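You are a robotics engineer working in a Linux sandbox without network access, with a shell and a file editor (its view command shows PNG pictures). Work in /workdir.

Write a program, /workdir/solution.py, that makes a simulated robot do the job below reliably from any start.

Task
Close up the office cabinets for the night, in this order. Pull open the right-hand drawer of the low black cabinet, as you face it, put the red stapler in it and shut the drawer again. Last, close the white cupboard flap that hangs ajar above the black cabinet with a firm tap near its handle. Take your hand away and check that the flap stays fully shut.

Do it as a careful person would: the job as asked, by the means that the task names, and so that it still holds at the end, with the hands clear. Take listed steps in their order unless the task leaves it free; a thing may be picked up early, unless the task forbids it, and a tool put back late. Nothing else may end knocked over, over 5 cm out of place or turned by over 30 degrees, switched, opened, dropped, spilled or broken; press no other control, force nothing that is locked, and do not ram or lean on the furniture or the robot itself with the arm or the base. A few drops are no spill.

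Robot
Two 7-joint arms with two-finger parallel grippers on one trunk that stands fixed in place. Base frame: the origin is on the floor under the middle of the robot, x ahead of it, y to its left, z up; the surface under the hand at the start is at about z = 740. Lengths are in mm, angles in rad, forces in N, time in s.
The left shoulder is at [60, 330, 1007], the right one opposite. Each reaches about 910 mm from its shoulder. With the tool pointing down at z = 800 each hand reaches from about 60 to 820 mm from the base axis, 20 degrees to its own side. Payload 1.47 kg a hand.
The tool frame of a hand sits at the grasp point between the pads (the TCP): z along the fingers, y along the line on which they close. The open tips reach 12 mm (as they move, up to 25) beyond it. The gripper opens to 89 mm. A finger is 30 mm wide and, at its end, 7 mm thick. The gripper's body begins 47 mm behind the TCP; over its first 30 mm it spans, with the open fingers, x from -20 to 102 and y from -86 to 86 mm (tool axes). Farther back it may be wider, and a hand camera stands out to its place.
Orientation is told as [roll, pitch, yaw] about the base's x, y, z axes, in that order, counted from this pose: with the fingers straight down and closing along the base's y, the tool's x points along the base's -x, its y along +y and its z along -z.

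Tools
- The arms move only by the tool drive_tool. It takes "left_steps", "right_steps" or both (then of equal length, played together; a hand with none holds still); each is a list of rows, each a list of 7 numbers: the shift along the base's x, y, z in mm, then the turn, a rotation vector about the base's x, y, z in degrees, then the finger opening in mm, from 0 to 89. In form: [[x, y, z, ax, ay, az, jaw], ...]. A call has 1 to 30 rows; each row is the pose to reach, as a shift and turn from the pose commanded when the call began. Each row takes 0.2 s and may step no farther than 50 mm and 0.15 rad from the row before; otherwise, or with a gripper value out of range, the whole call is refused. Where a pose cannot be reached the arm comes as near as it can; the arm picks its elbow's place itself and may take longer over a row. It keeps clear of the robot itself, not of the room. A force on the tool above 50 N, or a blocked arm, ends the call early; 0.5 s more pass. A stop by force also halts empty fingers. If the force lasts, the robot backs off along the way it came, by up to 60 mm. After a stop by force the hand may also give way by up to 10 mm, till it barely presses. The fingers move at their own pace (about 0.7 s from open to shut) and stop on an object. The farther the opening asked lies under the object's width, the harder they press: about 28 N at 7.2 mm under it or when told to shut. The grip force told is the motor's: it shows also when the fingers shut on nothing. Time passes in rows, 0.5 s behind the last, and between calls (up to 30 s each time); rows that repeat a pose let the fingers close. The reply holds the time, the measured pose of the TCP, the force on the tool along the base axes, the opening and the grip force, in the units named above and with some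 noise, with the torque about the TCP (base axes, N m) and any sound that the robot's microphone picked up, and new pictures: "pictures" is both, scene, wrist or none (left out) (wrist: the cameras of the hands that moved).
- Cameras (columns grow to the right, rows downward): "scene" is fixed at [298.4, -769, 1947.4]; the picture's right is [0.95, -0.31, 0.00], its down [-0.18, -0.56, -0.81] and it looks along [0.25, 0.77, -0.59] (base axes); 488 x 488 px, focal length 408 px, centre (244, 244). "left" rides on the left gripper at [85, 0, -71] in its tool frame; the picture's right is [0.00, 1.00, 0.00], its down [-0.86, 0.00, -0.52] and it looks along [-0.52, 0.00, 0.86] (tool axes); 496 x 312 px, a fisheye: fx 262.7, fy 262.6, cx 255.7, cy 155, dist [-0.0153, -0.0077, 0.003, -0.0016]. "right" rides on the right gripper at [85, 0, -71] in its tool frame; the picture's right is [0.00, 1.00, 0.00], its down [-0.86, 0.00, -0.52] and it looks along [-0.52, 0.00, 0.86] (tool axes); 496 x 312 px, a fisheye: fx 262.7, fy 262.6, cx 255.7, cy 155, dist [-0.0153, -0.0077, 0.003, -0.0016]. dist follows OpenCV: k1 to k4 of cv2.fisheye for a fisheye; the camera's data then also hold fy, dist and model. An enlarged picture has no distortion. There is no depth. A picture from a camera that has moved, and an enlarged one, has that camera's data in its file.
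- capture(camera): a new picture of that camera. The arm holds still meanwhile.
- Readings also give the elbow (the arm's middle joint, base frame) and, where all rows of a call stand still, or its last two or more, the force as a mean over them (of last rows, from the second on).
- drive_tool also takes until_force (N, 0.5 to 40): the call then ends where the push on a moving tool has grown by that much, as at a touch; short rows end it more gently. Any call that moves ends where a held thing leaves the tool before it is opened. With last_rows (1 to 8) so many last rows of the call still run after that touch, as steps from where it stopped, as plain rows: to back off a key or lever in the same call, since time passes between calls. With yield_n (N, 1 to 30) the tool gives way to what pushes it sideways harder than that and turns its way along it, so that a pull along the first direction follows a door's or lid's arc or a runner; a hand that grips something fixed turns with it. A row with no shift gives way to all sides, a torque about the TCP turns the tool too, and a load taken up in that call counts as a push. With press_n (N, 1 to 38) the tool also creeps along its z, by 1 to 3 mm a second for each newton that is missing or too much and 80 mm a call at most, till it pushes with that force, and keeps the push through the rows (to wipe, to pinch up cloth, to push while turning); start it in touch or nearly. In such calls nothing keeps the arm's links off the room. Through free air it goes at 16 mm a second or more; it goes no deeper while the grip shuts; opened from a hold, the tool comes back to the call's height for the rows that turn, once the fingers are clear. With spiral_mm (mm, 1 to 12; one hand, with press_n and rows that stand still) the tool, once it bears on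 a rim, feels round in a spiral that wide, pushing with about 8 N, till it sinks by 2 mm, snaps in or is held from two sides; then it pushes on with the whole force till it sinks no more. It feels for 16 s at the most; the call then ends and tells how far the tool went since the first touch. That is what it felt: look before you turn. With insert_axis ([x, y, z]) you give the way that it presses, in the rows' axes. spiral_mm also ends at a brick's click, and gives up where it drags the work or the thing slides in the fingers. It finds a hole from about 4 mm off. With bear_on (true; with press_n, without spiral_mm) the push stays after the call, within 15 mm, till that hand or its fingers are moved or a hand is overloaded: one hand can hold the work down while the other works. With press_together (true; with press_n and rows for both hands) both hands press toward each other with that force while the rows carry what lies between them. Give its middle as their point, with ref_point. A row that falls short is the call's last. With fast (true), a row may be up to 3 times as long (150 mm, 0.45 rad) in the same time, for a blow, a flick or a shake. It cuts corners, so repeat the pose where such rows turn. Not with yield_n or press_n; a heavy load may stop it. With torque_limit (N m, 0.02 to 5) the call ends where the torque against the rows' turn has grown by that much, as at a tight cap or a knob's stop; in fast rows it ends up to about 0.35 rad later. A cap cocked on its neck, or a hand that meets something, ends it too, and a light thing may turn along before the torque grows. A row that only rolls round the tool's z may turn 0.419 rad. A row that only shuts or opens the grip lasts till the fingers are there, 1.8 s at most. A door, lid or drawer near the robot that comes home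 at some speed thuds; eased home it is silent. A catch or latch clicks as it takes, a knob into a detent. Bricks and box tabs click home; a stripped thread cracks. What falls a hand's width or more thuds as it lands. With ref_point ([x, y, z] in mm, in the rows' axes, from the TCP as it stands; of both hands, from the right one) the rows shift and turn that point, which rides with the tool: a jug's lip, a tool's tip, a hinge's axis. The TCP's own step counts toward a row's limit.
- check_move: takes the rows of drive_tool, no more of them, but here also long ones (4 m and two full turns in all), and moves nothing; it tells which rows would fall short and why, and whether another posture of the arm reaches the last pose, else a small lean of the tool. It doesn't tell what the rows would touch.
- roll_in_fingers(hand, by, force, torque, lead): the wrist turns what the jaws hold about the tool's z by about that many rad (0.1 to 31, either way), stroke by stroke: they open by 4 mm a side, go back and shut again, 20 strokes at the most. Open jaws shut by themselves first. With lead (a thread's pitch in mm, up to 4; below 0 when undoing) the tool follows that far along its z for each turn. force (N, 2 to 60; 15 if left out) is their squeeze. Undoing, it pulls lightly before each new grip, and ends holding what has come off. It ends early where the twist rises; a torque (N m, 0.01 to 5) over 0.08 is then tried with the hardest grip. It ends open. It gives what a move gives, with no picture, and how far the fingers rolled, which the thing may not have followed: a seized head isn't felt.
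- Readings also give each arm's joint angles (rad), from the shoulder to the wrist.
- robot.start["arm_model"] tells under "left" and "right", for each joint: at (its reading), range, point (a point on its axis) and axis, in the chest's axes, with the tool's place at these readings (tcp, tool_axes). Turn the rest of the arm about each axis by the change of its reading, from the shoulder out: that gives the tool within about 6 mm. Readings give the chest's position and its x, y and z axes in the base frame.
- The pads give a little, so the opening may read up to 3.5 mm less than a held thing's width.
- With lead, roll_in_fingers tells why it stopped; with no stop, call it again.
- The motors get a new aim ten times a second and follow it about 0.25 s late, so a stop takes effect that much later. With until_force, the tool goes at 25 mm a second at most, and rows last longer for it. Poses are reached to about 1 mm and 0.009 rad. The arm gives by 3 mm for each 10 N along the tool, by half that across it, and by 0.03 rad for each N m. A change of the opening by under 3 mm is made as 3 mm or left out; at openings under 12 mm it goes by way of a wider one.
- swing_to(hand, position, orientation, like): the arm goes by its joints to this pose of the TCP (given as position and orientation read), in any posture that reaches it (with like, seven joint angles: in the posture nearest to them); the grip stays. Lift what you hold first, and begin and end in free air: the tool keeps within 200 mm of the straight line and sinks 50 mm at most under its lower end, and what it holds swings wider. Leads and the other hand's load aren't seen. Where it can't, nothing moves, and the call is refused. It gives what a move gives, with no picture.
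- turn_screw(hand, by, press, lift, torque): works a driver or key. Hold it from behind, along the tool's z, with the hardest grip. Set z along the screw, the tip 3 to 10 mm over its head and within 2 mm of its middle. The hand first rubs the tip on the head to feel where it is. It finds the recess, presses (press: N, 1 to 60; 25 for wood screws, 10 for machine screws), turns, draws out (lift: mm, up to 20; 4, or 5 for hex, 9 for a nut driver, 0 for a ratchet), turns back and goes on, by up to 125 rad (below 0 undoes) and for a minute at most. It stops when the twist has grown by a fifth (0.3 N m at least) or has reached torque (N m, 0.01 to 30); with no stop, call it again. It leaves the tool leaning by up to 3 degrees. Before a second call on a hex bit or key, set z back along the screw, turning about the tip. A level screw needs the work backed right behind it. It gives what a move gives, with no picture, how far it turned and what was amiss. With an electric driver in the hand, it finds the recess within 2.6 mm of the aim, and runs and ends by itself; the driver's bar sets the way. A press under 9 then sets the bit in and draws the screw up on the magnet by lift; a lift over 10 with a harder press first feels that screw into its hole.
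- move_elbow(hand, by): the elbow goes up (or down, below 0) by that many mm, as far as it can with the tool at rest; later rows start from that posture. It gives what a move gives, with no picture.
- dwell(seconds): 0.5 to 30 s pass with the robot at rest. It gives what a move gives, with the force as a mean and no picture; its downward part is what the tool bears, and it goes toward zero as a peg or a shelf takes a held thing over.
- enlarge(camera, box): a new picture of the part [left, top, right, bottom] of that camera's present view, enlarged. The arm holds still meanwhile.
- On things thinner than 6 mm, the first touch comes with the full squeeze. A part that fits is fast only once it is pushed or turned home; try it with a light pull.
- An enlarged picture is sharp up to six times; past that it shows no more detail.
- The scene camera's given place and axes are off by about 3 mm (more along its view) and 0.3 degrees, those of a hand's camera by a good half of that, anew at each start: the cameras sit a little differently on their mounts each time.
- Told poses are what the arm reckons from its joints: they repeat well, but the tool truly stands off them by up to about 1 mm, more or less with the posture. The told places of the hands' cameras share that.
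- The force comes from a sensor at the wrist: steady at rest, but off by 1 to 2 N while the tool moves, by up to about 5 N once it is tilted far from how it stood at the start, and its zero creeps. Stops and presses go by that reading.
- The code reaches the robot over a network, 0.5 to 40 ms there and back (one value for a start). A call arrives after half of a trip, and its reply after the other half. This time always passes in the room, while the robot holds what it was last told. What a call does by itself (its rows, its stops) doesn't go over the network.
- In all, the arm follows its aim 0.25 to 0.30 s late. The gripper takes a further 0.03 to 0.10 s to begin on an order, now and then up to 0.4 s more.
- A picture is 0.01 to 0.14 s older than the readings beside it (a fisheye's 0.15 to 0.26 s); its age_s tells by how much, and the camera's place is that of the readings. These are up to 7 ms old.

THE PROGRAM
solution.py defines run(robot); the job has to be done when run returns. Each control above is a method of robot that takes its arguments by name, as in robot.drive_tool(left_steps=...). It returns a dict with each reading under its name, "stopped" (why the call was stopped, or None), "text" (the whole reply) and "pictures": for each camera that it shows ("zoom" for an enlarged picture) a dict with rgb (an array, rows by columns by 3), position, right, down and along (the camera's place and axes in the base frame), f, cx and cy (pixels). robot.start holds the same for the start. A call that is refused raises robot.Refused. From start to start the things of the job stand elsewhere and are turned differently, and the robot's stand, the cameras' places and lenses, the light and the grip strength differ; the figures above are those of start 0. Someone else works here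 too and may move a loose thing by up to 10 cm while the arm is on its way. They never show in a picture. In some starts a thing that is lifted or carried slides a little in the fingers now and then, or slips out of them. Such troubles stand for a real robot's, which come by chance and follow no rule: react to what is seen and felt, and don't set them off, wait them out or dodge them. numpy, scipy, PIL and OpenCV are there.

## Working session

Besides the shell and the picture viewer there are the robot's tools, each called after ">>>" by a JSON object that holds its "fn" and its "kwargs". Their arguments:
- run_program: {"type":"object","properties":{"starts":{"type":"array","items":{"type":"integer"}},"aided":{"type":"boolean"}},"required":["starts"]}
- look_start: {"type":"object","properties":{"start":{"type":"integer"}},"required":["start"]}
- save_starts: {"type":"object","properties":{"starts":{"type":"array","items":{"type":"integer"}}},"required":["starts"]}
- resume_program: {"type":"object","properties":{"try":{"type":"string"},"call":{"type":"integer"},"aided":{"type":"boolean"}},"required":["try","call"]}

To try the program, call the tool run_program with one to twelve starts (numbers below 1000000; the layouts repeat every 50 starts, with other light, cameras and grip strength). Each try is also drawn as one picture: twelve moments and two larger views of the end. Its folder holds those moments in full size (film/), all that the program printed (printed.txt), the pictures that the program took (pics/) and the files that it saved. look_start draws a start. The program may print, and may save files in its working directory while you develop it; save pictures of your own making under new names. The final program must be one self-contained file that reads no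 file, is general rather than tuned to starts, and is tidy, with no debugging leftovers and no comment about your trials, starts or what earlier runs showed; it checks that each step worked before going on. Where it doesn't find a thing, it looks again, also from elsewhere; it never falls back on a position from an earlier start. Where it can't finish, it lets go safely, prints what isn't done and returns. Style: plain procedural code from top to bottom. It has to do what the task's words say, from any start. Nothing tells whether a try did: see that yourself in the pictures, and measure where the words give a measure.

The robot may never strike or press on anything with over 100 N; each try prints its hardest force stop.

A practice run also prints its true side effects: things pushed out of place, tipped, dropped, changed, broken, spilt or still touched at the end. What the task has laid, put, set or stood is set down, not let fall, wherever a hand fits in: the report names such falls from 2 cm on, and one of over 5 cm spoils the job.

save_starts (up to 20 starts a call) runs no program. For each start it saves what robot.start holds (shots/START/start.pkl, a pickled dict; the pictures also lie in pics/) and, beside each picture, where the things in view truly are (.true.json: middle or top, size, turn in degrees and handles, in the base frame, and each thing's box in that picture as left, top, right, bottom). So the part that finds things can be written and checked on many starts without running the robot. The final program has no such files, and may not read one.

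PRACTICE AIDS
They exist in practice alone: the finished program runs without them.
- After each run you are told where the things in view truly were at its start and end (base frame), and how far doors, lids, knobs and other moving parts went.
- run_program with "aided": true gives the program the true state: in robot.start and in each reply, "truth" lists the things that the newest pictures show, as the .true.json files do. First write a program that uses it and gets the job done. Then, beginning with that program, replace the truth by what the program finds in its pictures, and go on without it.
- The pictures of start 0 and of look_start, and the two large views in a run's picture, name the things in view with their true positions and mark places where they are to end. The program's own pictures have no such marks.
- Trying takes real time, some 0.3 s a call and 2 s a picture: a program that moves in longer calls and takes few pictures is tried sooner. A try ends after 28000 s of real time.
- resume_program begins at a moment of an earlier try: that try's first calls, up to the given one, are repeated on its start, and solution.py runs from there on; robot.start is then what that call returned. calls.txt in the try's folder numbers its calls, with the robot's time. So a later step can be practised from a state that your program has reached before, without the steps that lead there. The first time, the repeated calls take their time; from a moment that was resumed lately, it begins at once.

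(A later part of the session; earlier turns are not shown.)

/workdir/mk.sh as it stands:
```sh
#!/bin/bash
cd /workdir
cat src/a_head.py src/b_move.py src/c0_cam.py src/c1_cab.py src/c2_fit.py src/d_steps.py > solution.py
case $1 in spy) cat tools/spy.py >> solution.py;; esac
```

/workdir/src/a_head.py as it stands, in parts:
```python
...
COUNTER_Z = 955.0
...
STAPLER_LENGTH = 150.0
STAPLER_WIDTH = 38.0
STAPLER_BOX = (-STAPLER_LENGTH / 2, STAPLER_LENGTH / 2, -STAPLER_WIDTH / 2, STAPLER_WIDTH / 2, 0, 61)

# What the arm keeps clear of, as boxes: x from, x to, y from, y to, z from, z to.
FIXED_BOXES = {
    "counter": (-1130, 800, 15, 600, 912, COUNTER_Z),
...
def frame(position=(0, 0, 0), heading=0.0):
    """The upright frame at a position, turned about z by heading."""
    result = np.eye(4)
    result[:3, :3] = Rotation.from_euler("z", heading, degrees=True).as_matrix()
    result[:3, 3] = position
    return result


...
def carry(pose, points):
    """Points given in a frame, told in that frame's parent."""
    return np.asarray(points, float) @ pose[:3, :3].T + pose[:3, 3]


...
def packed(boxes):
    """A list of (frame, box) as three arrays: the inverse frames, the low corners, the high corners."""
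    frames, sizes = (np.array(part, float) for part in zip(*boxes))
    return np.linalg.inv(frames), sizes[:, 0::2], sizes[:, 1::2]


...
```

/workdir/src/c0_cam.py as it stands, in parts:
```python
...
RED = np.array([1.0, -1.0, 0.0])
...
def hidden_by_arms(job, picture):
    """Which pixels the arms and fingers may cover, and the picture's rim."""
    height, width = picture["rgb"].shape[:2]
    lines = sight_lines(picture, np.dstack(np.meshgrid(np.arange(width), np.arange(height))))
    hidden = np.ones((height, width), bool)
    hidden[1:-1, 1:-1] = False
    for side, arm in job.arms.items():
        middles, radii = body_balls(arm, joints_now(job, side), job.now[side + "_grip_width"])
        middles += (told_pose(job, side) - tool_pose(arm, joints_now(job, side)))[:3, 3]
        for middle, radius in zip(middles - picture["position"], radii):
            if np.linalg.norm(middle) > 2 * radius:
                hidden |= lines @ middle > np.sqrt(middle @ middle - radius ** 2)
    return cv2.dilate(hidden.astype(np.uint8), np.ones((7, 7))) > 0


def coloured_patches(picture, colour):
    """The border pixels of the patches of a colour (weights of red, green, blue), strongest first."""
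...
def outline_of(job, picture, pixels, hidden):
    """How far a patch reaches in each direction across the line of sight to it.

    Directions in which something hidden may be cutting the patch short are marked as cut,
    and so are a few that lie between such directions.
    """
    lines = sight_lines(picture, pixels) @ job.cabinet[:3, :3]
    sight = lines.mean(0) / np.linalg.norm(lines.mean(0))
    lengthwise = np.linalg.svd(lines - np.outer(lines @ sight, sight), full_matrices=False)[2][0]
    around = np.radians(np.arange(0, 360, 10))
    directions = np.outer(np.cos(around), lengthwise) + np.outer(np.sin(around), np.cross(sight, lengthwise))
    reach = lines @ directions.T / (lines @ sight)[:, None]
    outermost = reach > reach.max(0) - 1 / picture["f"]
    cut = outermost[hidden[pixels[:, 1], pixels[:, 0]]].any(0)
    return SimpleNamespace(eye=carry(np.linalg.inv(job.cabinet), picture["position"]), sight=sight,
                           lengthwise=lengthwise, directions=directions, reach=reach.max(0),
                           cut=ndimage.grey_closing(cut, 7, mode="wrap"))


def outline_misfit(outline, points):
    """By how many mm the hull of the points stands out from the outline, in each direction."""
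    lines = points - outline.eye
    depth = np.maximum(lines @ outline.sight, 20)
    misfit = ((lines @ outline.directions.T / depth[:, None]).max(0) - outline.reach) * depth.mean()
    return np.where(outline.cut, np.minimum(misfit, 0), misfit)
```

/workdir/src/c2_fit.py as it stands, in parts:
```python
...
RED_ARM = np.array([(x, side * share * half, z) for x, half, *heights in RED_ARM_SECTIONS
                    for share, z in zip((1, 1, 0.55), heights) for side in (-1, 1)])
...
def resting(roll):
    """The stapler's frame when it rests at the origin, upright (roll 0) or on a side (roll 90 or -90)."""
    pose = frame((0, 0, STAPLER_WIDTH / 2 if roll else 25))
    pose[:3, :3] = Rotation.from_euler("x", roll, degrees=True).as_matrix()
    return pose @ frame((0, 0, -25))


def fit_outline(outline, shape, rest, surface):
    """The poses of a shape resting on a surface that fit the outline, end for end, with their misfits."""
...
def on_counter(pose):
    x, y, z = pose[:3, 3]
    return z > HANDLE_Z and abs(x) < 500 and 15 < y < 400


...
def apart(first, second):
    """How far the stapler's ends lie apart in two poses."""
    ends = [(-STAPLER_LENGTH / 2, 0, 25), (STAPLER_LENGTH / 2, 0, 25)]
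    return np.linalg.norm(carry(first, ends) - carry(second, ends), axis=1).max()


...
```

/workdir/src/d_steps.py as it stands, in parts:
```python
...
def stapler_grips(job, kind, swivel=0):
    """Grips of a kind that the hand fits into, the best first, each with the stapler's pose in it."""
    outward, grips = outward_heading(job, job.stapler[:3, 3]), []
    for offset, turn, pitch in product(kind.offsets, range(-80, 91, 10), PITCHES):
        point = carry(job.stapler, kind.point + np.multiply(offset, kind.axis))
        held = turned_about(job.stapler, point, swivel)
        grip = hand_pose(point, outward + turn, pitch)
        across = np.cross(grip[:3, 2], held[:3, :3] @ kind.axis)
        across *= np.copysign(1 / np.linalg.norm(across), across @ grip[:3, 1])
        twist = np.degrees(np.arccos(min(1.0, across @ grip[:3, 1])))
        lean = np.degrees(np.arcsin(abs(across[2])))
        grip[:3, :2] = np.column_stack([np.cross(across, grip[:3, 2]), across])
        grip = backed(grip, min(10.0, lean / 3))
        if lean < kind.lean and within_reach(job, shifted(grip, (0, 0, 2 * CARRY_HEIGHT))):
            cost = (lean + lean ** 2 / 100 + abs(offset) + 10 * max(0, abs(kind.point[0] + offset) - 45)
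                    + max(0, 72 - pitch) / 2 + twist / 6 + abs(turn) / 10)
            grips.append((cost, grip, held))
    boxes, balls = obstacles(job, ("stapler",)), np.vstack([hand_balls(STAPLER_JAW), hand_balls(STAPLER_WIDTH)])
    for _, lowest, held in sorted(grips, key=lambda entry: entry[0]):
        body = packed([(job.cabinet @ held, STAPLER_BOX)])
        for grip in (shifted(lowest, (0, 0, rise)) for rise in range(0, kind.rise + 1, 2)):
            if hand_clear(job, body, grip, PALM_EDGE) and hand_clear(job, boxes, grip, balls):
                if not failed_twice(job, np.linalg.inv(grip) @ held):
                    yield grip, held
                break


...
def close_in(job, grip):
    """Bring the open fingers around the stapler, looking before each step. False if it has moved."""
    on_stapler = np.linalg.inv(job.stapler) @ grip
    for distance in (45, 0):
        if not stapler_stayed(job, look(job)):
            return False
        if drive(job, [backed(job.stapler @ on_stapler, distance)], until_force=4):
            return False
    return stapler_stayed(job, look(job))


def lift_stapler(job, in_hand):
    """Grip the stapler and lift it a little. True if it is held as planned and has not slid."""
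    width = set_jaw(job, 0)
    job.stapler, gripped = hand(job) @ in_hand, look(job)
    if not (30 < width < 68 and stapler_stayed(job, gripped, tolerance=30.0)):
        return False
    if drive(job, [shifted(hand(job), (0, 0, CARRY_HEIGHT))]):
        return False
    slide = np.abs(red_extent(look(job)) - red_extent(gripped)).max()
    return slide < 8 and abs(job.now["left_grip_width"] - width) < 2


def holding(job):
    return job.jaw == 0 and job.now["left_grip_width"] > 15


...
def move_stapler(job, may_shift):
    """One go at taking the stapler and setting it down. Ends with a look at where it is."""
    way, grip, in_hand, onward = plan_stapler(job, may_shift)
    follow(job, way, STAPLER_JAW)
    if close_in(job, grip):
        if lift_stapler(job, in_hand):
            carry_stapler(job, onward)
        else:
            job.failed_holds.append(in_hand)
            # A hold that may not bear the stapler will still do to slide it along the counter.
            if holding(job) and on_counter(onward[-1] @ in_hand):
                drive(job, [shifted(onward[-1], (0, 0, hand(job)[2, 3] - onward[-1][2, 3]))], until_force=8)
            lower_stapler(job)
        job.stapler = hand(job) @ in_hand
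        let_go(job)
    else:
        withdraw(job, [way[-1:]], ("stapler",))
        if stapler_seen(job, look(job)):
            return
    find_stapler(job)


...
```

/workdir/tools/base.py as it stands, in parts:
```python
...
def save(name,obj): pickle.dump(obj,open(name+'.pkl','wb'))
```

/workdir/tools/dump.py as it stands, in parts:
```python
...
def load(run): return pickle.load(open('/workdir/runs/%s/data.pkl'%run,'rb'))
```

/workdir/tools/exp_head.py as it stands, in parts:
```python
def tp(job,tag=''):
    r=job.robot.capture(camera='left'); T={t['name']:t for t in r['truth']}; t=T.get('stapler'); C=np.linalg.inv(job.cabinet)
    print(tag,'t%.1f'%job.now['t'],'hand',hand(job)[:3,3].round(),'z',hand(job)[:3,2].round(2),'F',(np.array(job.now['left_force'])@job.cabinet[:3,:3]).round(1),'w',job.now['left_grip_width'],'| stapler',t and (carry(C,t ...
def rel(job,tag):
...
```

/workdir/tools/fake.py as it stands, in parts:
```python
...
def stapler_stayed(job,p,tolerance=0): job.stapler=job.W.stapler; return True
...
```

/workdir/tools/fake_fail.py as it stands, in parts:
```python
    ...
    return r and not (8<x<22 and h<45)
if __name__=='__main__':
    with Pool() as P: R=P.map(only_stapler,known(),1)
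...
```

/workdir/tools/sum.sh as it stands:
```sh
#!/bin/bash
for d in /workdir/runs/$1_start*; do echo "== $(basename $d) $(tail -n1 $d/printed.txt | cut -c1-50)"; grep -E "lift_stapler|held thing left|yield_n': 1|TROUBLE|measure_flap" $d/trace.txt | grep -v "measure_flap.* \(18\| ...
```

View /workdir/tmp/s.png

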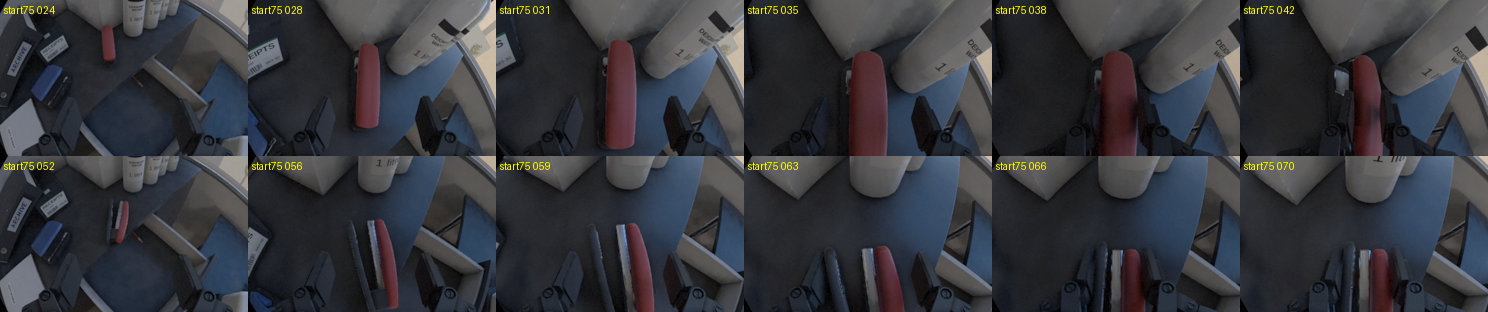

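```bash
cd /workdir && cat > tmp/dbg.py <<'EOF'
import sys,pickle
for f in('a_head','b_move','c0_cam','c1_cab','c2_fit','d_steps'): exec(open('/workdir/src/%s.py'%f).read())
np.set_printoptions(precision=1,suppress=True,linewidth=170)
from PIL import Image
arms=pickle.load(open('/workdir/tmp/arms.pkl','rb'))
ims=[]
for run,idx in (('053_start41',(5,9,13)),('050_start41',(5,9))):
  D=pickle.load(open('/workdir/runs/%s/data.pkl'%run,'rb'))
  for i in idx:
    d=D[i]; job=SimpleNamespace(now=d['now'],arms=arms,cabinet=d['cabinet'],drawer_out=d['out'],stapler=d['stapler']); pic=d['pic']
    hidden=hidden_by_arms(job,pic); im=(255*(pic['rgb']/255)**.65).astype('uint8'); im[hidden]//=2
    for px in coloured_patches(pic,RED):
        o=outline_of(job,pic,px,hidden); im[px[:,1],px[:,0]]=(0,255,0)
        print(run,i,len(px),'cut %.2f'%o.cut.mean(),[(round(m,1),round(apart(p,job.stapler),1)) for m,p in fit_outline(o,RED_ARM,resting(0),COUNTER_Z)],outline_misfit(o,carry(job.stapler,RED_ARM))[::3])
    ims.append(im)
Image.fromarray(np.hstack(ims[:3])).save('/workdir/tmp/s.png')
EOF
python3 tmp/dbg.py
```

```text
053_start41 5 538 cut 0.33 [(np.float64(1.9), np.float64(158.8)), (np.float64(3.0), np.float64(14.8))] [ 0.   0.  12.  -1.4 -1.   0.   0.8 -0.  -0.8 -1.4  0.   0. ]
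053_start41 9 554 cut 0.31 [(np.float64(2.2), np.float64(158.4)), (np.float64(4.0), np.float64(25.0))] [ 0.  22.3 10.  -1.5 -0.6 -0.1  1.1  0.4 -0.8 -1.2  0.   0. ]
053_start41 13 564 cut 0.44 [(np.float64(1.6), np.float64(158.2)), (np.float64(0.9), np.float64(1.9))] [ 0.   0.   0.  -1.4 -0.6  0.1  1.3  0.5 -0.6 -1.   0.   0. ]
050_start41 5 656 cut 0.31 [(np.float64(1.9), np.float64(155.6)), (np.float64(3.4), np.float64(19.0))] [ 0.  18.2  8.4 -1.5 -0.6 -0.9  0.3 -0.9 -0.6 -1.   0.   0. ]
050_start41 9 668 cut 0.47 [(np.float64(1.8), np.float64(155.6)), (np.float64(0.8), np.float64(0.9))] [ 0.   0.   0.  -1.5 -1.  -1.3 -0.1 -1.1 -0.6 -0.9  0.   0. ]
```

View /workdir/tmp/s.png

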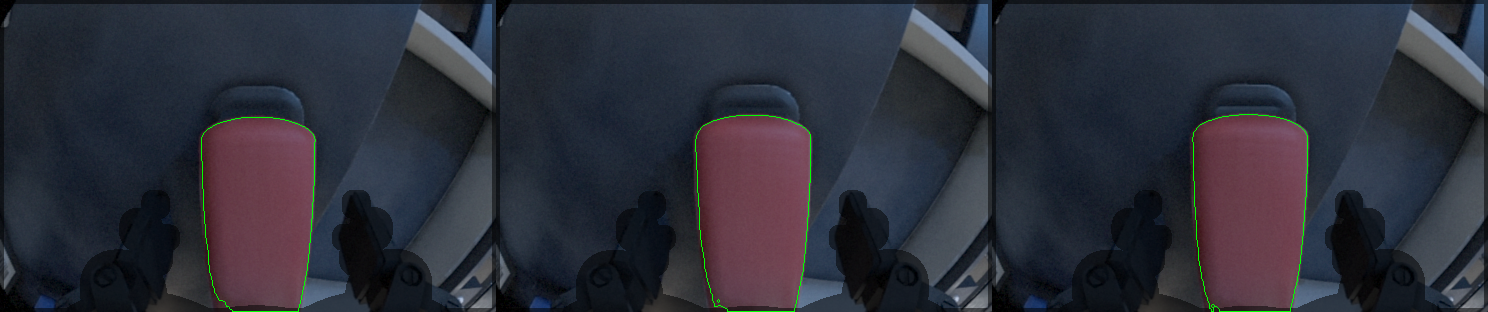

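```bash
cd /workdir && cat > tools/eval_stay.py <<'EOF'
import sys,pickle,glob
from multiprocessing import Pool
SRC=''.join(open('/workdir/src/%s.py'%f).read() for f in('a_head','b_move','c0_cam','c1_cab','c2_fit'))
VAR={'now':[], 
 'dil15':[("np.ones((7, 7))","np.ones((15, 15))")],
 'dil21':[("np.ones((7, 7))","np.ones((21, 21))")],
 'cutwide':[('cut=ndimage.grey_closing(cut, 7, mode="wrap")','cut=ndimage.grey_dilation(ndimage.grey_closing(cut, 7, mode="wrap"),5,mode="wrap")')],
 'band4':[("reach.max(0) - 1 / picture","reach.max(0) - 4 / picture")],
 'band8':[("reach.max(0) - 1 / picture","reach.max(0) - 8 / picture")]}
import numpy as np
arms=pickle.load(open('/workdir/tmp/arms.pkl','rb'))
G={}
for k,v in VAR.items():
    s=SRC
    for a,b in v: assert a in s,a; s=s.replace(a,b)
    G[k]={}; exec(s,G[k])
def one(path):
    out=[]
    try: D=pickle.load(open(path,'rb'))
    except Exception: return out
    for i,d in enumerate(D):
        if d.get('tag') not in('stapler_stayed','stapler_seen') or 'now' not in d or 'out' not in d or (d['stapler'] is None and d['tag']=='stapler_stayed'): continue
        T={t['name']:t for t in d['truth']}.get('stapler')
        row={}
        for k,g in G.items():
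            job=g['SimpleNamespace'](now=d['now'],arms=arms,cabinet=d['cabinet'],drawer_out=d['out'],stapler=d['stapler'],punch=None)
            ok=g[d['tag']](job,d['pic'],**({'tolerance':30.} if d['now']['left_grip_width']<70 else {}))
            e=np.nan; e0=np.nan
            if T and T['tilt']<3:
                P=np.linalg.inv(d['cabinet'])@g['frame'](T['centre'][:2]+[T['foot_top_z'][0]],T['yaw'])
                if ok: e=g['apart'](P,job.stapler)
                if d['stapler'] is not None: e0=g['apart'](P,d['stapler'])
            row[k]=(ok,e,e0)
        out.append((path.split('/')[-2],i,d['tag'],row))
    return out
if __name__=='__main__':
    with Pool() as P: R=sum(P.map(one,sorted(glob.glob('/workdir/runs/0[2-9]*/data.pkl')),1),[])
    for tag in('stapler_stayed','stapler_seen'):
      Q=[r for r in R if r[2]==tag]
      for k in VAR:
        e=np.array([r[3][k][1] for r in Q]); 
        print(tag,k,'n',len(Q),'rejected',sum(not r[3][k][0] for r in Q),'false',[(r[0][:3]+r[0][9:],r[1]) for r in Q if not r[3][k][0] and r[3][k][2]<7][:8],'err med %.1f p95 %.1f max %.1f'%(np.nanmedian(e),np.nanpercentile(e,95),np.nanmax(e)))
EOF
time OMP_NUM_THREADS=1 timeout 570 python3 tools/eval_stay.py
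```

```text
stapler_stayed now n 398 rejected 16 false [('05041', 5), ('05041', 21), ('05041', 43), ('05341', 5), ('05341', 9)] err med 2.6 p95 5.2 max 9.7
stapler_stayed dil15 n 398 rejected 11 false [] err med 2.7 p95 5.1 max 11.3
stapler_stayed dil21 n 398 rejected 13 false [('05341', 5)] err med 2.7 p95 5.0 max 9.7
stapler_stayed cutwide n 398 rejected 15 false [('05041', 5), ('05341', 9)] err med 2.7 p95 5.5 max 12.4
stapler_stayed band4 n 398 rejected 17 false [('05041', 5), ('05041', 21), ('05341', 5), ('05341', 9)] err med 2.6 p95 5.1 max 12.3
stapler_stayed band8 n 398 rejected 14 false [('05341', 9)] err med 2.7 p95 5.8 max 9.6
stapler_seen now n 174 rejected 6 false [] err med 2.6 p95 6.8 max 151.4
stapler_seen dil15 n 174 rejected 7 false [('05362', 8)] err med 2.6 p95 6.8 max 151.4
stapler_seen dil21 n 174 rejected 7 false [('05362', 8)] err med 2.6 p95 6.8 max 151.4
stapler_seen cutwide n 174 rejected 6 false [] err med 2.6 p95 6.8 max 151.4
stapler_seen band4 n 174 rejected 6 false [] err med 2.6 p95 6.8 max 151.4
stapler_seen band8 n 174 rejected 6 false [] err med 2.6 p95 6.8 max 151.4
real	2m55.144s
user	5m15.922s
sys	0m26.687s
```

```bash
cd /workdir && python3 - <<'EOF'
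def edit(p,pairs):
    s=open(p).read()
    for a,b in pairs:
        assert s.count(a)==1,a
        s=s.replace(a,b)
    open(p,'w').write(s)
edit('src/c0_cam.py',[("np.ones((7, 7))","np.ones((15, 15))"),('"""Which pixels the arms and fingers may cover, and the picture\'s rim."""','"""Which pixels the arms and fingers may cover, and the picture\'s rim, all with a margin."""')])
edit('src/a_head.py',[('''STAPLER_BOX = (-STAPLER_LENGTH / 2, STAPLER_LENGTH / 2, -STAPLER_WIDTH / 2, STAPLER_WIDTH / 2, 0, 61)
''','''STAPLER_BOX = (-STAPLER_LENGTH / 2, STAPLER_LENGTH / 2, -STAPLER_WIDTH / 2, STAPLER_WIDTH / 2, 0, 61)
# The stapler's top falls from its mouth to its hinge: up to which x it has which height.
STAPLER_STEPS = [(10, 61), (35, 57), (55, 52), (75, 47)]
''')])
edit('src/d_steps.py',[("        body = packed([(job.cabinet @ held, STAPLER_BOX)])\n","        body = packed([(job.cabinet @ held, box) for box in steps])\n"),
('''    for _, lowest, held in sorted(''','''    steps = [(STAPLER_BOX[0], end, *STAPLER_BOX[2:5], top) for end, top in STAPLER_STEPS]
    for _, lowest, held in sorted('''),
('''            # A hold that may not bear the stapler will still do to slide it along the counter.
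            if holding(job) and on_counter(onward[-1] @ in_hand):''','''            # A hold that may not bear the stapler will do to slide it along the counter, unless it has rolled.
            if job.now["left_grip_width"] > 30 and on_counter(onward[-1] @ in_hand):''')])
EOF
grep -n "w \|lift_stapler" runs/034_start107/trace.txt | sed -n 3,16p | sed 's/; handle.*//; s/ T \[[^]]*\]//; s/q \[[^]]*\]//; s/  */ /g' | cut -c1-150
export OMP_NUM_THREADS=1; python3 tools/fake.py known 30 v | cut -c1-150 | awk -F"'ok'" '{print $1 $2}' ; python3 tools/fake.py moved 120 | tail -n 8 | cut -c1-200
python3 - <<'EOF'
s=open('/workdir/tools/eval_stay.py').read()
s=s.replace("VAR={'now':[], ","VAR={'now':[]}\n_={").replace("not in('stapler_stayed','stapler_seen')","!='stapler_seen'").split("    for tag in(")[0]
s+="    print([(r[0],r[1],round(r[3]['now'][1])) for r in R if r[3]['now'][1]>9],len(R))\n"
open('/workdir/tools/eval_seen.py','w').write(s)
EOF
python3 tools/eval_seen.py
```

```text
6: play l t73 n2 [ 98. 66. 1013.] miss 0 F [-1.7 -0.3 0. ] w 79.7 {'until_force': 4} 
8: play l t76 n3 [ 98. 66. 1013.] miss 1 F [-2.3 -1.4 0.1] w 32.3 
10:lift_stapler #4 False (array([168, 11, 275, 238]), array([167, 11, 278, 235]), 32.3, 27.8, 'lean47 pitch23 h46') TRUE stapler [125. 130. 955.] h84 
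11: play l t79 n5 [ 74. 61. 1011.] miss 136 F [-1.9 -0.2 0. ] w 0.0 {'until_force': 8} stopped in row 1 (left hand): the held thing left the tool; the
12: play l t81 n3 [ 74. 61. 1011.] miss 0 F [-1.8 -0.4 0. ] w 79.9 
13: play l t82 n3 [ 12. 21. 1064.] miss 2 F [-2. -0.4 -0.2] w 79.9 
14: play l t84 n7 [ -89. -101. 1192.] miss 2 F [-1.5 -0.2 -0.2] w 88.8 
15: play l t87 n1 [ -89. -100. 1191.] miss 1 F [-1.3 -0.4 -0.3] w 88.8 
18: play l t93 n8 [ 40. 26. 1074.] miss 1 F [-1.3 -0.5 0. ] w 79.9 
20: play l t96 n2 [ 66. 45. 1035.] miss 1 F [-1.3 -0.4 0.1] w 79.9 {'until_force': 4} 
22: play l t100 n2 [ 97. 71. 1014.] miss 1 F [-1.3 -0.2 -0.4] w 79.9 {'until_force': 4} 
24: play l t102 n3 [ 97. 70. 1013.] miss 1 F [-1. -0.9 -0.1] w 33.6 
26:lift_stapler #9 False (array([197, 0, 276, 239]), array([197, 0, 281, 236]), 33.6, 27.6, 'lean49 pitch28 h46') TRUE stapler [124. 133. 955.] h81 r0
27: play l t111 n5 [ -69. 37. 1014.] miss 1 F [-0.7 -0.7 0.9] w 32.8 {'until_force': 8} 
(0, (82, 68, 178), , 1, ['l3 p54 x16 h31 s0'])
(1, (3, 106, 20), , 1, ['l3 p54 x-1 h39 s0'])
(2, (10, 177, -2), , 3, ['l18 p54 x-3 h52 s2', 'l0 p62 x15 h32 s0'])
(3, (55, 126, -147), , 1, ['l3 p43 x16 h35 s0'])
(4, (2, 64, 4), , 1, ['l2 p72 x15 h31 s0'])
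(5, (1, 133, -11), , 3, ['l4 p72 x15 h31 s0'])
(6, (7, 170, 59), , 0, ['l5 p54 x14 h39 s0'])
(7, (49, 88, 113), , 3, ['l44 p43 x2 h54 s5', 'l2 p72 x15 h41 s0'])
(8, (62, 86, -131), , 0, ['l3 p54 x16 h31 s0'])
(9, (34, 181, 178), , 3, ['l18 p48 x4 h51 s2', 'l0 p72 x15 h30 s0'])
(10, (48, 126, 136), , 3, ['l27 p43 x6 h53 s3', 'l0 p62 x15 h30 s0'])
(11, (51, 120, 52), , 1, ['l6 p54 x14 h38 s0'])
(12, (60, 114, 111), , 3, ['l36 p54 x0 h55 s4', 'l3 p72 x15 h37 s0'])
(13, (0, 212, -2), , 7, ['l25 p62 x13 h53 s3', 'l0 p72 x15 h30 s0'])
(14, (35, 112, -24), , 3, ['l11 p48 x-2 h50 s1', 'l0 p62 x15 h32 s0'])
(15, (54, 158, -170), , 3, ['l1 p43 x0 h47 s0', 'l0 p62 x15 h30 s0'])
(16, (47, 69, -173), , 0, ['l2 p62 x15 h30 s0'])
(17, (13, 75, -15), , 3, ['l0 p72 x15 h30 s0'])
(18, (2, 183, 25), , 3, ['l13 p54 x-3 h57 s2', 'l0 p62 x15 h32 s0'])
(19, (47, 132, -63), , 3, ['l36 p54 x0 h55 s4', 'l0 p72 x15 h30 s0'])
(20, (38, 103, -128), , 1, ['l1 p62 x15 h30 s0'])
(21, (-1, 116, -26), , 3, ['l23 p54 x-4 h55 s3', 'l0 p54 x15 h38 s0'])
(22, (32, 139, 44), , 3, ['l5 p38 x-1 h52 s1', 'l0 p54 x-0 h38 s0'])
(23, (41, 133, 41), , 0, ['l2 p54 x-0 h39 s0'])
(24, (41, 67, -150), , 2, ['l0 p85 x15 h28 s0'])
(25, (66, 144, -126), , 3, ['l5 p23 x16 h52 s1', 'l0 p54 x15 h30 s0'])
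(26, (50, 106, -86), , 2, ['l0 p85 x15 h28 s0'])
(27, (54, 112, -11), , 3, ['l7 p48 x-2 h49 s1', 'l0 p62 x15 h32 s0'])
(28, (54, 173, 90), , 3, ['l28 p48 x-5 h54 s3', 'l0 p62 x15 h32 s0'])
(29, (44, 147, 12), , 2, ['l1 p72 x15 h31 s0'])
known 30 of 30 max time 7 grips [ 0 15 15]
('7B', (86, 140, 110), 'no grip on the stapler is within reach', 4, [])
('7B', (79, 145, 107), 'no grip on the stapler is within reach', 4, [])
('21B', (63, 174, -41), 'no grip on the stapler is within reach', 4, [])
moved 117 of 120 max time 12 grips [ 3 57 60]
[('024_start60', 2, 150), ('032_start33', 23, 151), ('035_start60', 2, 150), ('035_start60', 5, 150)] 174
```

```bash
cd /workdir && grep -vE "^   play" runs/035_start60/trace.txt | sed 's/; handle.*//' | sed -n 3,14p | cut -c1-130; cat > tools/eval_ends.py <<'EOF'
import sys,pickle,glob
from multiprocessing import Pool
for f in('a_head','b_move','c0_cam','c1_cab','c2_fit'): exec(open('/workdir/src/%s.py'%f).read())
arms=pickle.load(open('/workdir/tmp/arms.pkl','rb'))
def one(path):
    out=[]
    try: D=pickle.load(open(path,'rb'))
    except Exception: return out
    for i,d in enumerate(D):
        if d.get('tag') not in('stapler_stayed','stapler_seen') or 'now' not in d or 'out' not in d: continue
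        T={t['name']:t for t in d['truth']}.get('stapler')
        if not T or T['tilt']>2 or abs(T['foot_top_z'][0]-955)>2: continue
        job=SimpleNamespace(now=d['now'],arms=arms,cabinet=d['cabinet'],drawer_out=d['out'],stapler=d['stapler'],punch=None)
        P=np.linalg.inv(d['cabinet'])@frame(T['centre'][:2]+[955],T['yaw']); pic=d['pic']; hid=hidden_by_arms(job,pic); best=None
        for px in coloured_patches(pic,RED):
            o=outline_of(job,pic,px,hid)
            if o.cut.mean()>=.9: continue
            F=sorted(fit_outline(o,RED_ARM,resting(0),COUNTER_Z),key=lambda f:apart(f[1],P))
            if apart(F[0][1],P)<20: best=(path.split('/')[-2],i,round(float(np.linalg.norm(o.eye-P[:3,3]))),round(float(o.cut.mean()),2),round(float(F[0][0]),2),round(float(F[1][0]),2),d['now']['left_grip_width']<70); break
        if best: out.append(best)
    return out
if __name__=='__main__':
    with Pool() as P: R=sum(P.map(one,sorted(glob.glob('/workdir/runs/0[12-9]*/data.pkl')),1),[])
    pickle.dump(R,open('/workdir/tmp/ends.pkl','wb'))
    for lo,hi in((0,150),(150,200),(200,300),(300,900)):
        Q=[r for r in R if lo<=r[2]<hi]; q=np.array([r[5]/r[4] for r in Q])
        print(lo,hi,len(Q),'ratio flipped/right: min %.2f p5 %.2f med %.2f'%(q.min(),np.percentile(q,5),np.median(q)),'wrong',(q<1).sum(),[r[:6] for r in Q if r[5]<r[4]][:6])
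EOF
OMP_NUM_THREADS=1 python3 tools/eval_ends.py
```

```text
stapler_seen #2 True [ 47. 128. 955.] h-27 r0 TRUE stapler [ 47. 124. 955.] h135 r0 tilt 0
find_stapler #2  ('[ 47. 128. 955.] h-27 r0', 'punch', '[-170.  167.  955.] h19 r0') TRUE stapler [ 47. 124. 955.] h135 r0 tilt 0
stapler_stayed #3 False [ 47. 128. 955.] h-27 r0 TRUE stapler [ 47. 124. 955.] h135 r0 tilt 0
stapler_seen #4 False [ 47. 128. 955.] h-27 r0 TRUE stapler [ 47. 124. 955.] h135 r0 tilt 0
stapler_seen #5 True [ 48. 128. 955.] h-28 r0 TRUE stapler [ 47. 124. 955.] h135 r0 tilt 0
find_stapler #5  ('[ 48. 128. 955.] h-28 r0', 'punch', '[-171.  167.  955.] h20 r0') TRUE stapler [ 47. 124. 955.] h135 r0 tilt 0
stapler_stayed #6 False [ 48. 128. 955.] h-28 r0 TRUE stapler [ 47. 124. 955.] h135 r0 tilt 0
stapler_seen #7 True [ 48. 123. 955.] h136 r0 TRUE stapler [ 47. 124. 955.] h135 r0 tilt 0
stapler_stayed #8 True [ 47. 123. 955.] h136 r0 TRUE stapler [ 47. 124. 955.] h135 r0 tilt 0
stapler_stayed #9 True [ 47. 123. 955.] h136 r0 TRUE stapler [ 47. 124. 955.] h135 r0 tilt 0
stapler_stayed #10 True [ 50. 123. 955.] h134 r0 TRUE stapler [ 47. 124. 955.] h135 r0 tilt 0
stapler_stayed #11 True [ 49. 122. 955.] h133 r0 TRUE stapler [ 47. 123. 955.] h134 r0 tilt 0
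0 150 62 ratio flipped/right: min 0.79 p5 1.31 med 2.06 wrong 1 [('053_start41', 5, 144, 0.36, 2.09, 1.65)]
150 200 138 ratio flipped/right: min 0.68 p5 1.14 med 2.83 wrong 1 [('035_start84', 7, 193, 0.0, 1.17, 0.8)]
200 300 104 ratio flipped/right: min 0.65 p5 1.31 med 4.10 wrong 2 [('019_start61', 3, 231, 0.0, 1.06, 0.69), ('035_start52', 3, 255, 0.47, 0.61, 0.57)]
300 900 61 ratio flipped/right: min 0.68 p5 1.38 med 6.16 wrong 3 [('024_start60', 2, 444, 0.0, 1.06, 0.72), ('035_start60', 2, 444, 0.0, 1.09, 1.07), ('035_start60', 5, 444, 0.0, 1.14, 0.86)]
```

```bash
cd /workdir && ./mk.sh spy
```

```text
(no output)
```

>>> {"fn": "run_program", "kwargs": {"starts": [75,103,100,108,115,60,41], "aided": true}}

```text
start 75: the program ran to its end; ended at 116 s after 64 calls; force stops 0; side effects: none; picture: runs/054_start75/film.png
truly, at the start (base frame, mm): right base drawer middle [899.0, 138.0, 841.0], slid to 0.0 (shut 0.0, open 374.0); stapler middle [902.0, 48.0, 971.0], turned -171.0 degrees; right cupboard flap middle [722.0, 250.0, 1580.0], turned to 20.0 degrees (shut 0.0, open 85.0); price list middle [580.0, 339.0, 959.0], turned 39.0 degrees; service log middle [318.0, 601.0, 961.0], turned 45.0 degrees; colour meter middle [477.0, -432.0, 855.0], turned -105.0 degrees
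truly, at the end (base frame, mm): right base drawer middle [899.0, 138.0, 841.0], slid to -0.0 (shut 0.0, open 374.0); right cupboard flap middle [773.0, 300.0, 1571.0], turned to -0.0 degrees (shut 0.0, open 85.0)
truly, parts that move: right base drawer slides from 0 (shut) to 374 (open) mm: 0 at the start, 0 to 296.3 on the way, -0 at the end; right cupboard flap turns from 0 (shut) to 85 (open) degrees: 20 at the start, -0 to 20 on the way, -0 at the end; hole punch lever turns from 0 (shut) to 16 (open) degrees: -0 at the start, -0 to -0 on the way, -0 at the end; stapler arm turns from 0 (shut) to 9 (open) degrees: -0 at the start, -0 to 0.3 on the way, -0 at the end; middle base drawer slides from 0 (shut) to 374 (open) mm: 0 at the start, 0 to 0 on the way, 0 at the end; right base door turns from 0 (shut) to 100 (open) degrees: 0 at the start, 0 to 0 on the way, 0 at the end
Done: the stapler is in the shut drawer, and the flap stays shut.

start 103: the program ran to its end; ended at 121 s after 63 calls; force stops 0; side effects: none; picture: runs/054_start103/film.png
truly, at the start (base frame, mm): right base drawer middle [899.0, 138.0, 841.0], slid to 0.0 (shut 0.0, open 374.0); stapler middle [882.0, 43.0, 971.0], turned 168.0 degrees; right cupboard flap middle [722.0, 250.0, 1580.0], turned to 20.0 degrees (shut 0.0, open 85.0); price list middle [580.0, 339.0, 959.0], turned 39.0 degrees; service log middle [318.0, 601.0, 961.0], turned 45.0 degrees; colour meter middle [477.0, -432.0, 855.0], turned -105.0 degrees
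truly, at the end (base frame, mm): right base drawer middle [899.0, 138.0, 841.0], slid to 0.0 (shut 0.0, open 374.0); right cupboard flap middle [773.0, 300.0, 1571.0], turned to -0.0 degrees (shut 0.0, open 85.0)
truly, parts that move: right base drawer slides from 0 (shut) to 374 (open) mm: 0 at the start, 0 to 295.2 on the way, 0 at the end; right cupboard flap turns from 0 (shut) to 85 (open) degrees: 20 at the start, -0 to 20 on the way, -0 at the end; hole punch lever turns from 0 (shut) to 16 (open) degrees: -0 at the start, -0 to -0 on the way, -0 at the end; stapler arm turns from 0 (shut) to 9 (open) degrees: -0 at the start, -0 to -0 on the way, -0 at the end; middle base drawer slides from 0 (shut) to 374 (open) mm: 0 at the start, 0 to 0 on the way, 0 at the end; right base door turns from 0 (shut) to 100 (open) degrees: 0 at the start, 0 to 0 on the way, 0 at the end
Done: the stapler is in the shut drawer, and the flap stays shut.

start 100: the program ran to its end; ended at 164 s after 100 calls; force stops 0; side effects: none; picture: runs/054_start100/film.png
truly, at the start (base frame, mm): right base drawer middle [864.0, 174.0, 841.0], slid to 0.0 (shut 0.0, open 374.0); stapler middle [824.0, 18.0, 971.0], turned 133.0 degrees; right cupboard flap middle [687.0, 285.0, 1580.0], turned to 20.0 degrees (shut 0.0, open 85.0); price list middle [544.0, 375.0, 959.0], turned 39.0 degrees; colour meter middle [442.0, -397.0, 855.0], turned -105.0 degrees; service log middle [283.0, 636.0, 961.0], turned 45.0 degrees; hole punch lever middle [710.0, 252.0, 1013.0], turned to -0.0 degrees (shut 0.0, open 16.0)
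truly, at the end (base frame, mm): right base drawer middle [864.0, 174.0, 841.0], slid to 0.0 (shut 0.0, open 374.0); right cupboard flap middle [737.0, 336.0, 1571.0], turned to 0.0 degrees (shut 0.0, open 85.0); mains cable spool middle [417.0, -785.0, 925.0], turned -135.0 degrees
truly, parts that move: right base drawer slides from 0 (shut) to 374 (open) mm: 0 at the start, 0 to 297.9 on the way, 0 at the end; right cupboard flap turns from 0 (shut) to 85 (open) degrees: 20 at the start, 0 to 20 on the way, 0 at the end; hole punch lever turns from 0 (shut) to 16 (open) degrees: -0 at the start, -0 to -0 on the way, -0 at the end; stapler arm turns from 0 (shut) to 9 (open) degrees: -0 at the start, -0 to 2.8 on the way, -0 at the end; middle base drawer slides from 0 (shut) to 374 (open) mm: 0 at the start, 0 to 0 on the way, 0 at the end; right base door turns from 0 (shut) to 100 (open) degrees: 0 at the start, 0 to 0 on the way, 0 at the end
Done: the stapler is in the shut drawer, and the flap stays shut.

start 108: the program ran to its end; ended at 146 s after 78 calls; force stops 0; side effects: none; picture: runs/054_start108/film.png
truly, at the start (base frame, mm): right base drawer middle [864.0, 174.0, 841.0], slid to 0.0 (shut 0.0, open 374.0); stapler middle [822.0, 45.0, 971.0], turned -176.0 degrees; right cupboard flap middle [687.0, 285.0, 1580.0], turned to 20.0 degrees (shut 0.0, open 85.0); price list middle [544.0, 375.0, 959.0], turned 39.0 degrees; colour meter middle [442.0, -397.0, 855.0], turned -105.0 degrees; service log middle [283.0, 636.0, 961.0], turned 45.0 degrees; hole punch lever middle [710.0, 252.0, 1013.0], turned to -0.0 degrees (shut 0.0, open 16.0)
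truly, at the end (base frame, mm): right base drawer middle [864.0, 174.0, 841.0], slid to 0.0 (shut 0.0, open 374.0); right cupboard flap middle [737.0, 336.0, 1571.0], turned to -0.0 degrees (shut 0.0, open 85.0); mains cable spool middle [417.0, -785.0, 925.0], turned -135.0 degrees
truly, parts that move: right base drawer slides from 0 (shut) to 374 (open) mm: 0 at the start, 0 to 297.9 on the way, 0 at the end; right cupboard flap turns from 0 (shut) to 85 (open) degrees: 20 at the start, -0 to 20 on the way, -0 at the end; hole punch lever turns from 0 (shut) to 16 (open) degrees: -0 at the start, -0 to -0 on the way, -0 at the end; stapler arm turns from 0 (shut) to 9 (open) degrees: -0 at the start, -0 to 0.7 on the way, -0 at the end; right base door turns from 0 (shut) to 100 (open) degrees: 0 at the start, 0 to 0 on the way, 0 at the end; middle base drawer slides from 0 (shut) to 374 (open) mm: 0 at the start, 0 to 0 on the way, 0 at the end
Done: the stapler is in the shut drawer, and the flap stays shut.

start 115: the program ran to its end; ended at 160 s after 95 calls; force stops 0; side effects: none; picture: runs/054_start115/film.png
truly, at the start (base frame, mm): right base drawer middle [864.0, 174.0, 841.0], slid to 0.0 (shut 0.0, open 374.0); stapler middle [868.0, 101.0, 971.0], turned 145.0 degrees; right cupboard flap middle [687.0, 285.0, 1580.0], turned to 20.0 degrees (shut 0.0, open 85.0); price list middle [544.0, 375.0, 959.0], turned 39.0 degrees; colour meter middle [442.0, -397.0, 855.0], turned -105.0 degrees; service log middle [283.0, 636.0, 961.0], turned 45.0 degrees; hole punch lever middle [710.0, 252.0, 1013.0], turned to -0.0 degrees (shut 0.0, open 16.0)
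truly, at the end (base frame, mm): right base drawer middle [864.0, 174.0, 841.0], slid to -0.0 (shut 0.0, open 374.0); right cupboard flap middle [737.0, 336.0, 1571.0], turned to 0.0 degrees (shut 0.0, open 85.0); mains cable spool middle [417.0, -785.0, 925.0], turned -135.0 degrees
truly, parts that move: right base drawer slides from 0 (shut) to 374 (open) mm: 0 at the start, 0 to 297.5 on the way, -0 at the end; right cupboard flap turns from 0 (shut) to 85 (open) degrees: 20 at the start, 0 to 20 on the way, 0 at the end; hole punch lever turns from 0 (shut) to 16 (open) degrees: -0 at the start, -0 to -0 on the way, -0 at the end; stapler arm turns from 0 (shut) to 9 (open) degrees: -0 at the start, -0 to 0.4 on the way, -0 at the end; middle base drawer slides from 0 (shut) to 374 (open) mm: 0 at the start, 0 to 0 on the way, 0 at the end; right base door turns from 0 (shut) to 100 (open) degrees: 0 at the start, 0 to 0 on the way, 0 at the end
Done: the stapler is in the shut drawer, and the flap stays shut.

start 60: the program ran to its end; ended at 160 s after 94 calls; force stops 1, the hardest at 50 N; side effects: none; picture: runs/054_start60/film.png
truly, at the start (base frame, mm): right base drawer middle [864.0, 174.0, 841.0], slid to 0.0 (shut 0.0, open 374.0); stapler middle [841.0, 83.0, 971.0], turned 91.0 degrees; right cupboard flap middle [687.0, 285.0, 1580.0], turned to 20.0 degrees (shut 0.0, open 85.0); price list middle [544.0, 375.0, 959.0], turned 39.0 degrees; colour meter middle [442.0, -397.0, 855.0], turned -105.0 degrees; service log middle [283.0, 636.0, 961.0], turned 45.0 degrees; hole punch lever middle [710.0, 252.0, 1013.0], turned to -0.0 degrees (shut 0.0, open 16.0)
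truly, at the end (base frame, mm): right base drawer middle [864.0, 174.0, 841.0], slid to -0.0 (shut 0.0, open 374.0); right cupboard flap middle [737.0, 336.0, 1571.0], turned to 0.0 degrees (shut 0.0, open 85.0); mains cable spool middle [417.0, -785.0, 925.0], turned -135.0 degrees
truly, parts that move: right base drawer slides from 0 (shut) to 374 (open) mm: 0 at the start, 0 to 296.4 on the way, -0 at the end; right cupboard flap turns from 0 (shut) to 85 (open) degrees: 20 at the start, -0 to 20 on the way, 0 at the end; hole punch lever turns from 0 (shut) to 16 (open) degrees: -0 at the start, -0 to -0 on the way, -0 at the end; stapler arm turns from 0 (shut) to 9 (open) degrees: -0 at the start, -0 to 0.7 on the way, -0 at the end; middle base drawer slides from 0 (shut) to 374 (open) mm: 0 at the start, 0 to 0 on the way, 0 at the end; right base door turns from 0 (shut) to 100 (open) degrees: 0 at the start, 0 to 0 on the way, 0 at the end
Done: the stapler is in the shut drawer, and the flap stays shut.

start 41: the program ran to its end; ended at 123 s after 65 calls; force stops 1, the hardest at 50 N; side effects: none; picture: runs/054_start41/film.png
truly, at the start (base frame, mm): right base drawer middle [438.0, 684.0, 841.0], slid to 0.0 (shut 0.0, open 374.0); stapler middle [467.0, 529.0, 971.0], turned 19.0 degrees; right cupboard flap middle [234.0, 638.0, 1580.0], turned to 20.0 degrees (shut 0.0, open 85.0); stapler arm middle [468.0, 529.0, 996.0], turned to -0.0 degrees (shut 0.0, open 9.0); hole punch lever middle [274.0, 630.0, 1013.0], turned to -0.0 degrees (shut 0.0, open 16.0); hole punch middle [270.0, 640.0, 974.0], turned 20.0 degrees; sealed deionised water bottle middle [630.0, 630.0, 1110.0], turned -30.0 degrees
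truly, at the end (base frame, mm): right base drawer middle [438.0, 684.0, 841.0], slid to 0.0 (shut 0.0, open 374.0); right cupboard flap middle [234.0, 709.0, 1571.0], turned to 0.0 degrees (shut 0.0, open 85.0)
truly, parts that move: right base drawer slides from 0 (shut) to 374 (open) mm: 0 at the start, 0 to 298 on the way, 0 at the end; right cupboard flap turns from 0 (shut) to 85 (open) degrees: 20 at the start, 0 to 20 on the way, 0 at the end; stapler arm turns from 0 (shut) to 9 (open) degrees: -0 at the start, -0 to -0 on the way, -0 at the end; hole punch lever turns from 0 (shut) to 16 (open) degrees: -0 at the start, -0 to -0 on the way, -0 at the end; middle base drawer slides from 0 (shut) to 374 (open) mm: 0 at the start, 0 to 0 on the way, 0 at the end; right base door turns from 0 (shut) to 100 (open) degrees: 0 at the start, 0 to 0 on the way, 0 at the end
Done: the stapler is in the shut drawer, and the flap stays shut.
```

```bash
cd /workdir && tools/sum.sh 054; grep -c "stapler_stayed.*False" runs/054*/trace.txt; grep -h "until_force': 4} stopped" runs/054*/trace.txt | sed 's/ T \[[^]]*\]//; s/q \[[^]]*\]//; s/  */ /g' | cut -c1-80
```

```text
== 054_start100 Done: the stapler is in the shut drawer, and the f
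lift_stapler #11 True (([210, 66, 303, 311]), ([209, 66, 303, 311]), 36.4, 20.9, 'lean10 pitch62 h51') [ 12. 125. 968.] h168 r0 tilt 1
lift_stapler #17 True (([189, 6, 318, 311]), ([188, 6, 318, 311]), 37.5, 20.7, 'lean0 pitch72 h29') [-16. 80. 966.] h-154 r0 tilt 0
measure_flap #21 0.0 [ -1. 193. 812.] h-155 r0 tilt 0
== 054_start103 Done: the stapler is in the shut drawer, and the f
lift_stapler #7 True (([208, 41, 304, 311]), ([209, 42, 304, 311]), 35.2, 17.9, 'lean4 pitch43 h34') [ 54. 126. 965.] h-147 r0 tilt 4
measure_flap #11 0.0 [ -1. 191. 812.] h-163 r0 tilt 0
== 054_start108 Done: the stapler is in the shut drawer, and the f
lift_stapler #7 True (([210, 19, 315, 311]), ([210, 19, 315, 311]), 38.2, 27.7, 'lean3 pitch54 h31') [ 63. 87. 967.] h-132 r0 tilt 1
 play l t68 n3 [ -9. -116. 868.] miss 5 F [1. 2.1 4. ] T [-0.02 0.09 0.03] w 36.4 q [ 1. 0.6 -0.4 1.7 -0.5 0.4 1.2] {'yield_n': 1, 'until_force': 25} 
measure_flap #11 0.5 [ 13. 216. 812.] h-128 r0 tilt 0
measure_flap #12 0.5 [ 13. 216. 812.] h-128 r0 tilt 0
measure_flap #13 0.0 [ 13. 216. 812.] h-128 r0 tilt 0
== 054_start115 Done: the stapler is in the shut drawer, and the f
lift_stapler #10 True (([216, 75, 299, 311]), ([216, 75, 299, 311]), 36.5, 27.6, 'lean13 pitch48 h50') [ 38. 183. 966.] h-177 r0 tilt 1
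lift_stapler #16 True (([193, 9, 318, 311]), ([193, 10, 318, 311]), 38.0, 27.9, 'lean0 pitch72 h31') [-15. 79. 967.] h-153 r0 tilt 0
measure_flap #20 0.0 [ -3. 191. 812.] h-154 r0 tilt 0
== 054_start41 Done: the stapler is in the shut drawer, and the f
lift_stapler #7 True (([200, 115, 316, 311]), ([199, 115, 316, 311]), 38.0, 20.3, 'lean0 pitch85 h28') [ 25. 53. 967.] h19 r0 tilt 0
measure_flap #11 0.0 [ -3. 191. 812.] h18 r0 tilt 0
== 054_start60 Done: the stapler is in the shut drawer, and the f
lift_stapler #9 True (([215, 71, 297, 311]), ([215, 71, 297, 311]), 36.0, 27.7, 'lean26 pitch43 h54') [ 46. 123. 965.] h136 r0 tilt 1
lift_stapler #15 True (([190, 4, 320, 311]), ([190, 4, 320, 311]), 38.0, 27.9, 'lean0 pitch72 h30') [-16. 80. 967.] h-154 r0 tilt 0
measure_flap #19 0.0 [ 0. 188. 812.] h-155 r0 tilt 0
== 054_start75 Done: the stapler is in the shut drawer, and the f
lift_stapler #7 True (([206, 32, 299, 311]), ([208, 33, 299, 311]), 35.2, 20.6, 'lean5 pitch33 h31') [ 64. 147. 962.] h-126 r0 tilt 5
measure_flap #11 0.0 [ 42. 215. 812.] h-156 r0 tilt 0
runs/054_start100/trace.txt:1
runs/054_start103/trace.txt:0
runs/054_start108/trace.txt:0
runs/054_start115/trace.txt:1
runs/054_start41/trace.txt:0
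runs/054_start60/trace.txt:1
runs/054_start75/trace.txt:0
 play l t82 n19 [ -17. 77. 1005.] miss 178 F [-0.1 0.3 -1.5] w 36.4 {'until_forc
 play l t112 n10 [ -13. -112. 842.] miss 15 F [ 0.2 -0.1 -2.1] w 37.5 {'until_fo
 play l t68 n10 [ -15. -110. 848.] miss 21 F [ 0.1 -0.1 -2.2] w 35.2 {'until_for
 play l t67 n10 [ -10. -116. 870.] miss 43 F [ 0.3 -0.1 0.2] w 36.4 {'until_forc
 play l t69 n5 [ -8. -115. 865.] miss 38 F [ 0.1 -0.4 0.1] w 36.4 {'until_force'
 play l t74 n20 [ -18. 76. 1006.] miss 179 F [ 0.5 -0.5 -1.4] w 36.5 {'until_for
 play l t108 n10 [ -14. -113. 843.] miss 16 F [-0.3 -0.4 -2.7] w 38.0 {'until_fo
 play l t71 n10 [ 14. -101. 840.] miss 14 F [-0.1 -0.2 -2. ] w 38.0 {'until_forc
 play l t73 n20 [ -18. 73. 1009.] miss 182 F [-0.6 0.3 -0.6] w 36.0 {'until_forc
 play l t108 n10 [ -13. -113. 842.] miss 15 F [-0. -0.1 -2.2] w 38.0 {'until_for
 play l t65 n10 [ 12. -97. 851.] miss 24 F [0.2 0.4 1.7] w 35.2 {'until_force': 
```

```bash
cd /workdir && grep -n -A5 "lift_stapler" runs/054_start108/trace.txt | sed 's/; handle.*//; s/q \[[^]]*\]//; s/  */ /g' | cut -c1-170; sed -n 33,42p runs/054_start108/calls.txt | tr '\n' ';'; grep "fast" runs/054_start108/trace.txt | sed 's/q \[[^]]*\]//; s/  */ /g' | cut -c1-200; grep -E "joint_width|measure_flap" runs/054_start108/trace.txt | sed 's/TRUE.*; flap/flap/' | cut -c1-100
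```

```text
26:lift_stapler #7 True (array([210, 19, 315, 311]), array([210, 19, 315, 311]), 38.2, 27.7, 'lean3 pitch54 h31') TRUE stapler [ 63. 87. 967.] h-132 r0 tilt 1
27- play l t64 n13 [ -11. -117. 923.] miss 0 F [-0. -0.3 0. ] T [0. 0.03 0.03] w 36.4 
28- play l t67 n10 [ -10. -116. 870.] miss 43 F [ 0.3 -0.1 0.2] T [0.01 0.04 0.05] w 36.4 {'until_force': 4} stopped in row 7 (left hand): the force on the tool changed b
29- play l t68 n3 [ -9. -116. 868.] miss 5 F [1. 2.1 4. ] T [-0.02 0.09 0.03] w 36.4 {'yield_n': 1, 'until_force': 25} 
30- play l t69 n5 [ -8. -115. 865.] miss 38 F [ 0.1 -0.4 0.1] T [0.03 0.02 0.05] w 36.4 {'until_force': 4} stopped in row 2 (left hand): the force on the tool changed by 
31- play l t71 n3 [ -8. -115. 866.] miss 1 F [0. 0. 0.] T [ 0.01 -0.03 0.03] w 79.9 
33 59.3 s drive_tool;34 60.4 s dwell;35 60.4 s capture;36 63.6 s drive_tool;37 66.8 s drive_tool;38 68.0 s drive_tool;39 69.0 s drive_tool;40 71.4 s drive_tool;41 72.9 s drive_tool;42 74.9 s drive_tool; play l t118 n7 [-218. 76. 1492.] miss 2 F [-0.3 -2.5 0.3] T [-0.06 0.03 0.11] w 0.0 {'fast': True} 
 play l t129 n5 [-220. 169. 1473.] miss 2 F [-0.3 -2.5 0.3] T [-0.06 0.03 0.1 ] w 0.0 {'fast': True} ['heard: thud']
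 play l t140 n5 [-219. 168. 1473.] miss 1 F [-0.3 -2.5 0.2] T [-0.05 0.01 0.1 ] w 0.0 {'fast': True} 
measure_flap #10  18.0 flap 20.0
joint_width #11 0.40141020269860206  flap 0.7
measure_flap #11  0.5 flap 0.7
joint_width #12 1.6377810150005532  flap 0.2
measure_flap #12  0.5 flap 0.2
joint_width #13 3.539039616071284  flap -0.0
measure_flap #13  0.0 flap -0.0
```

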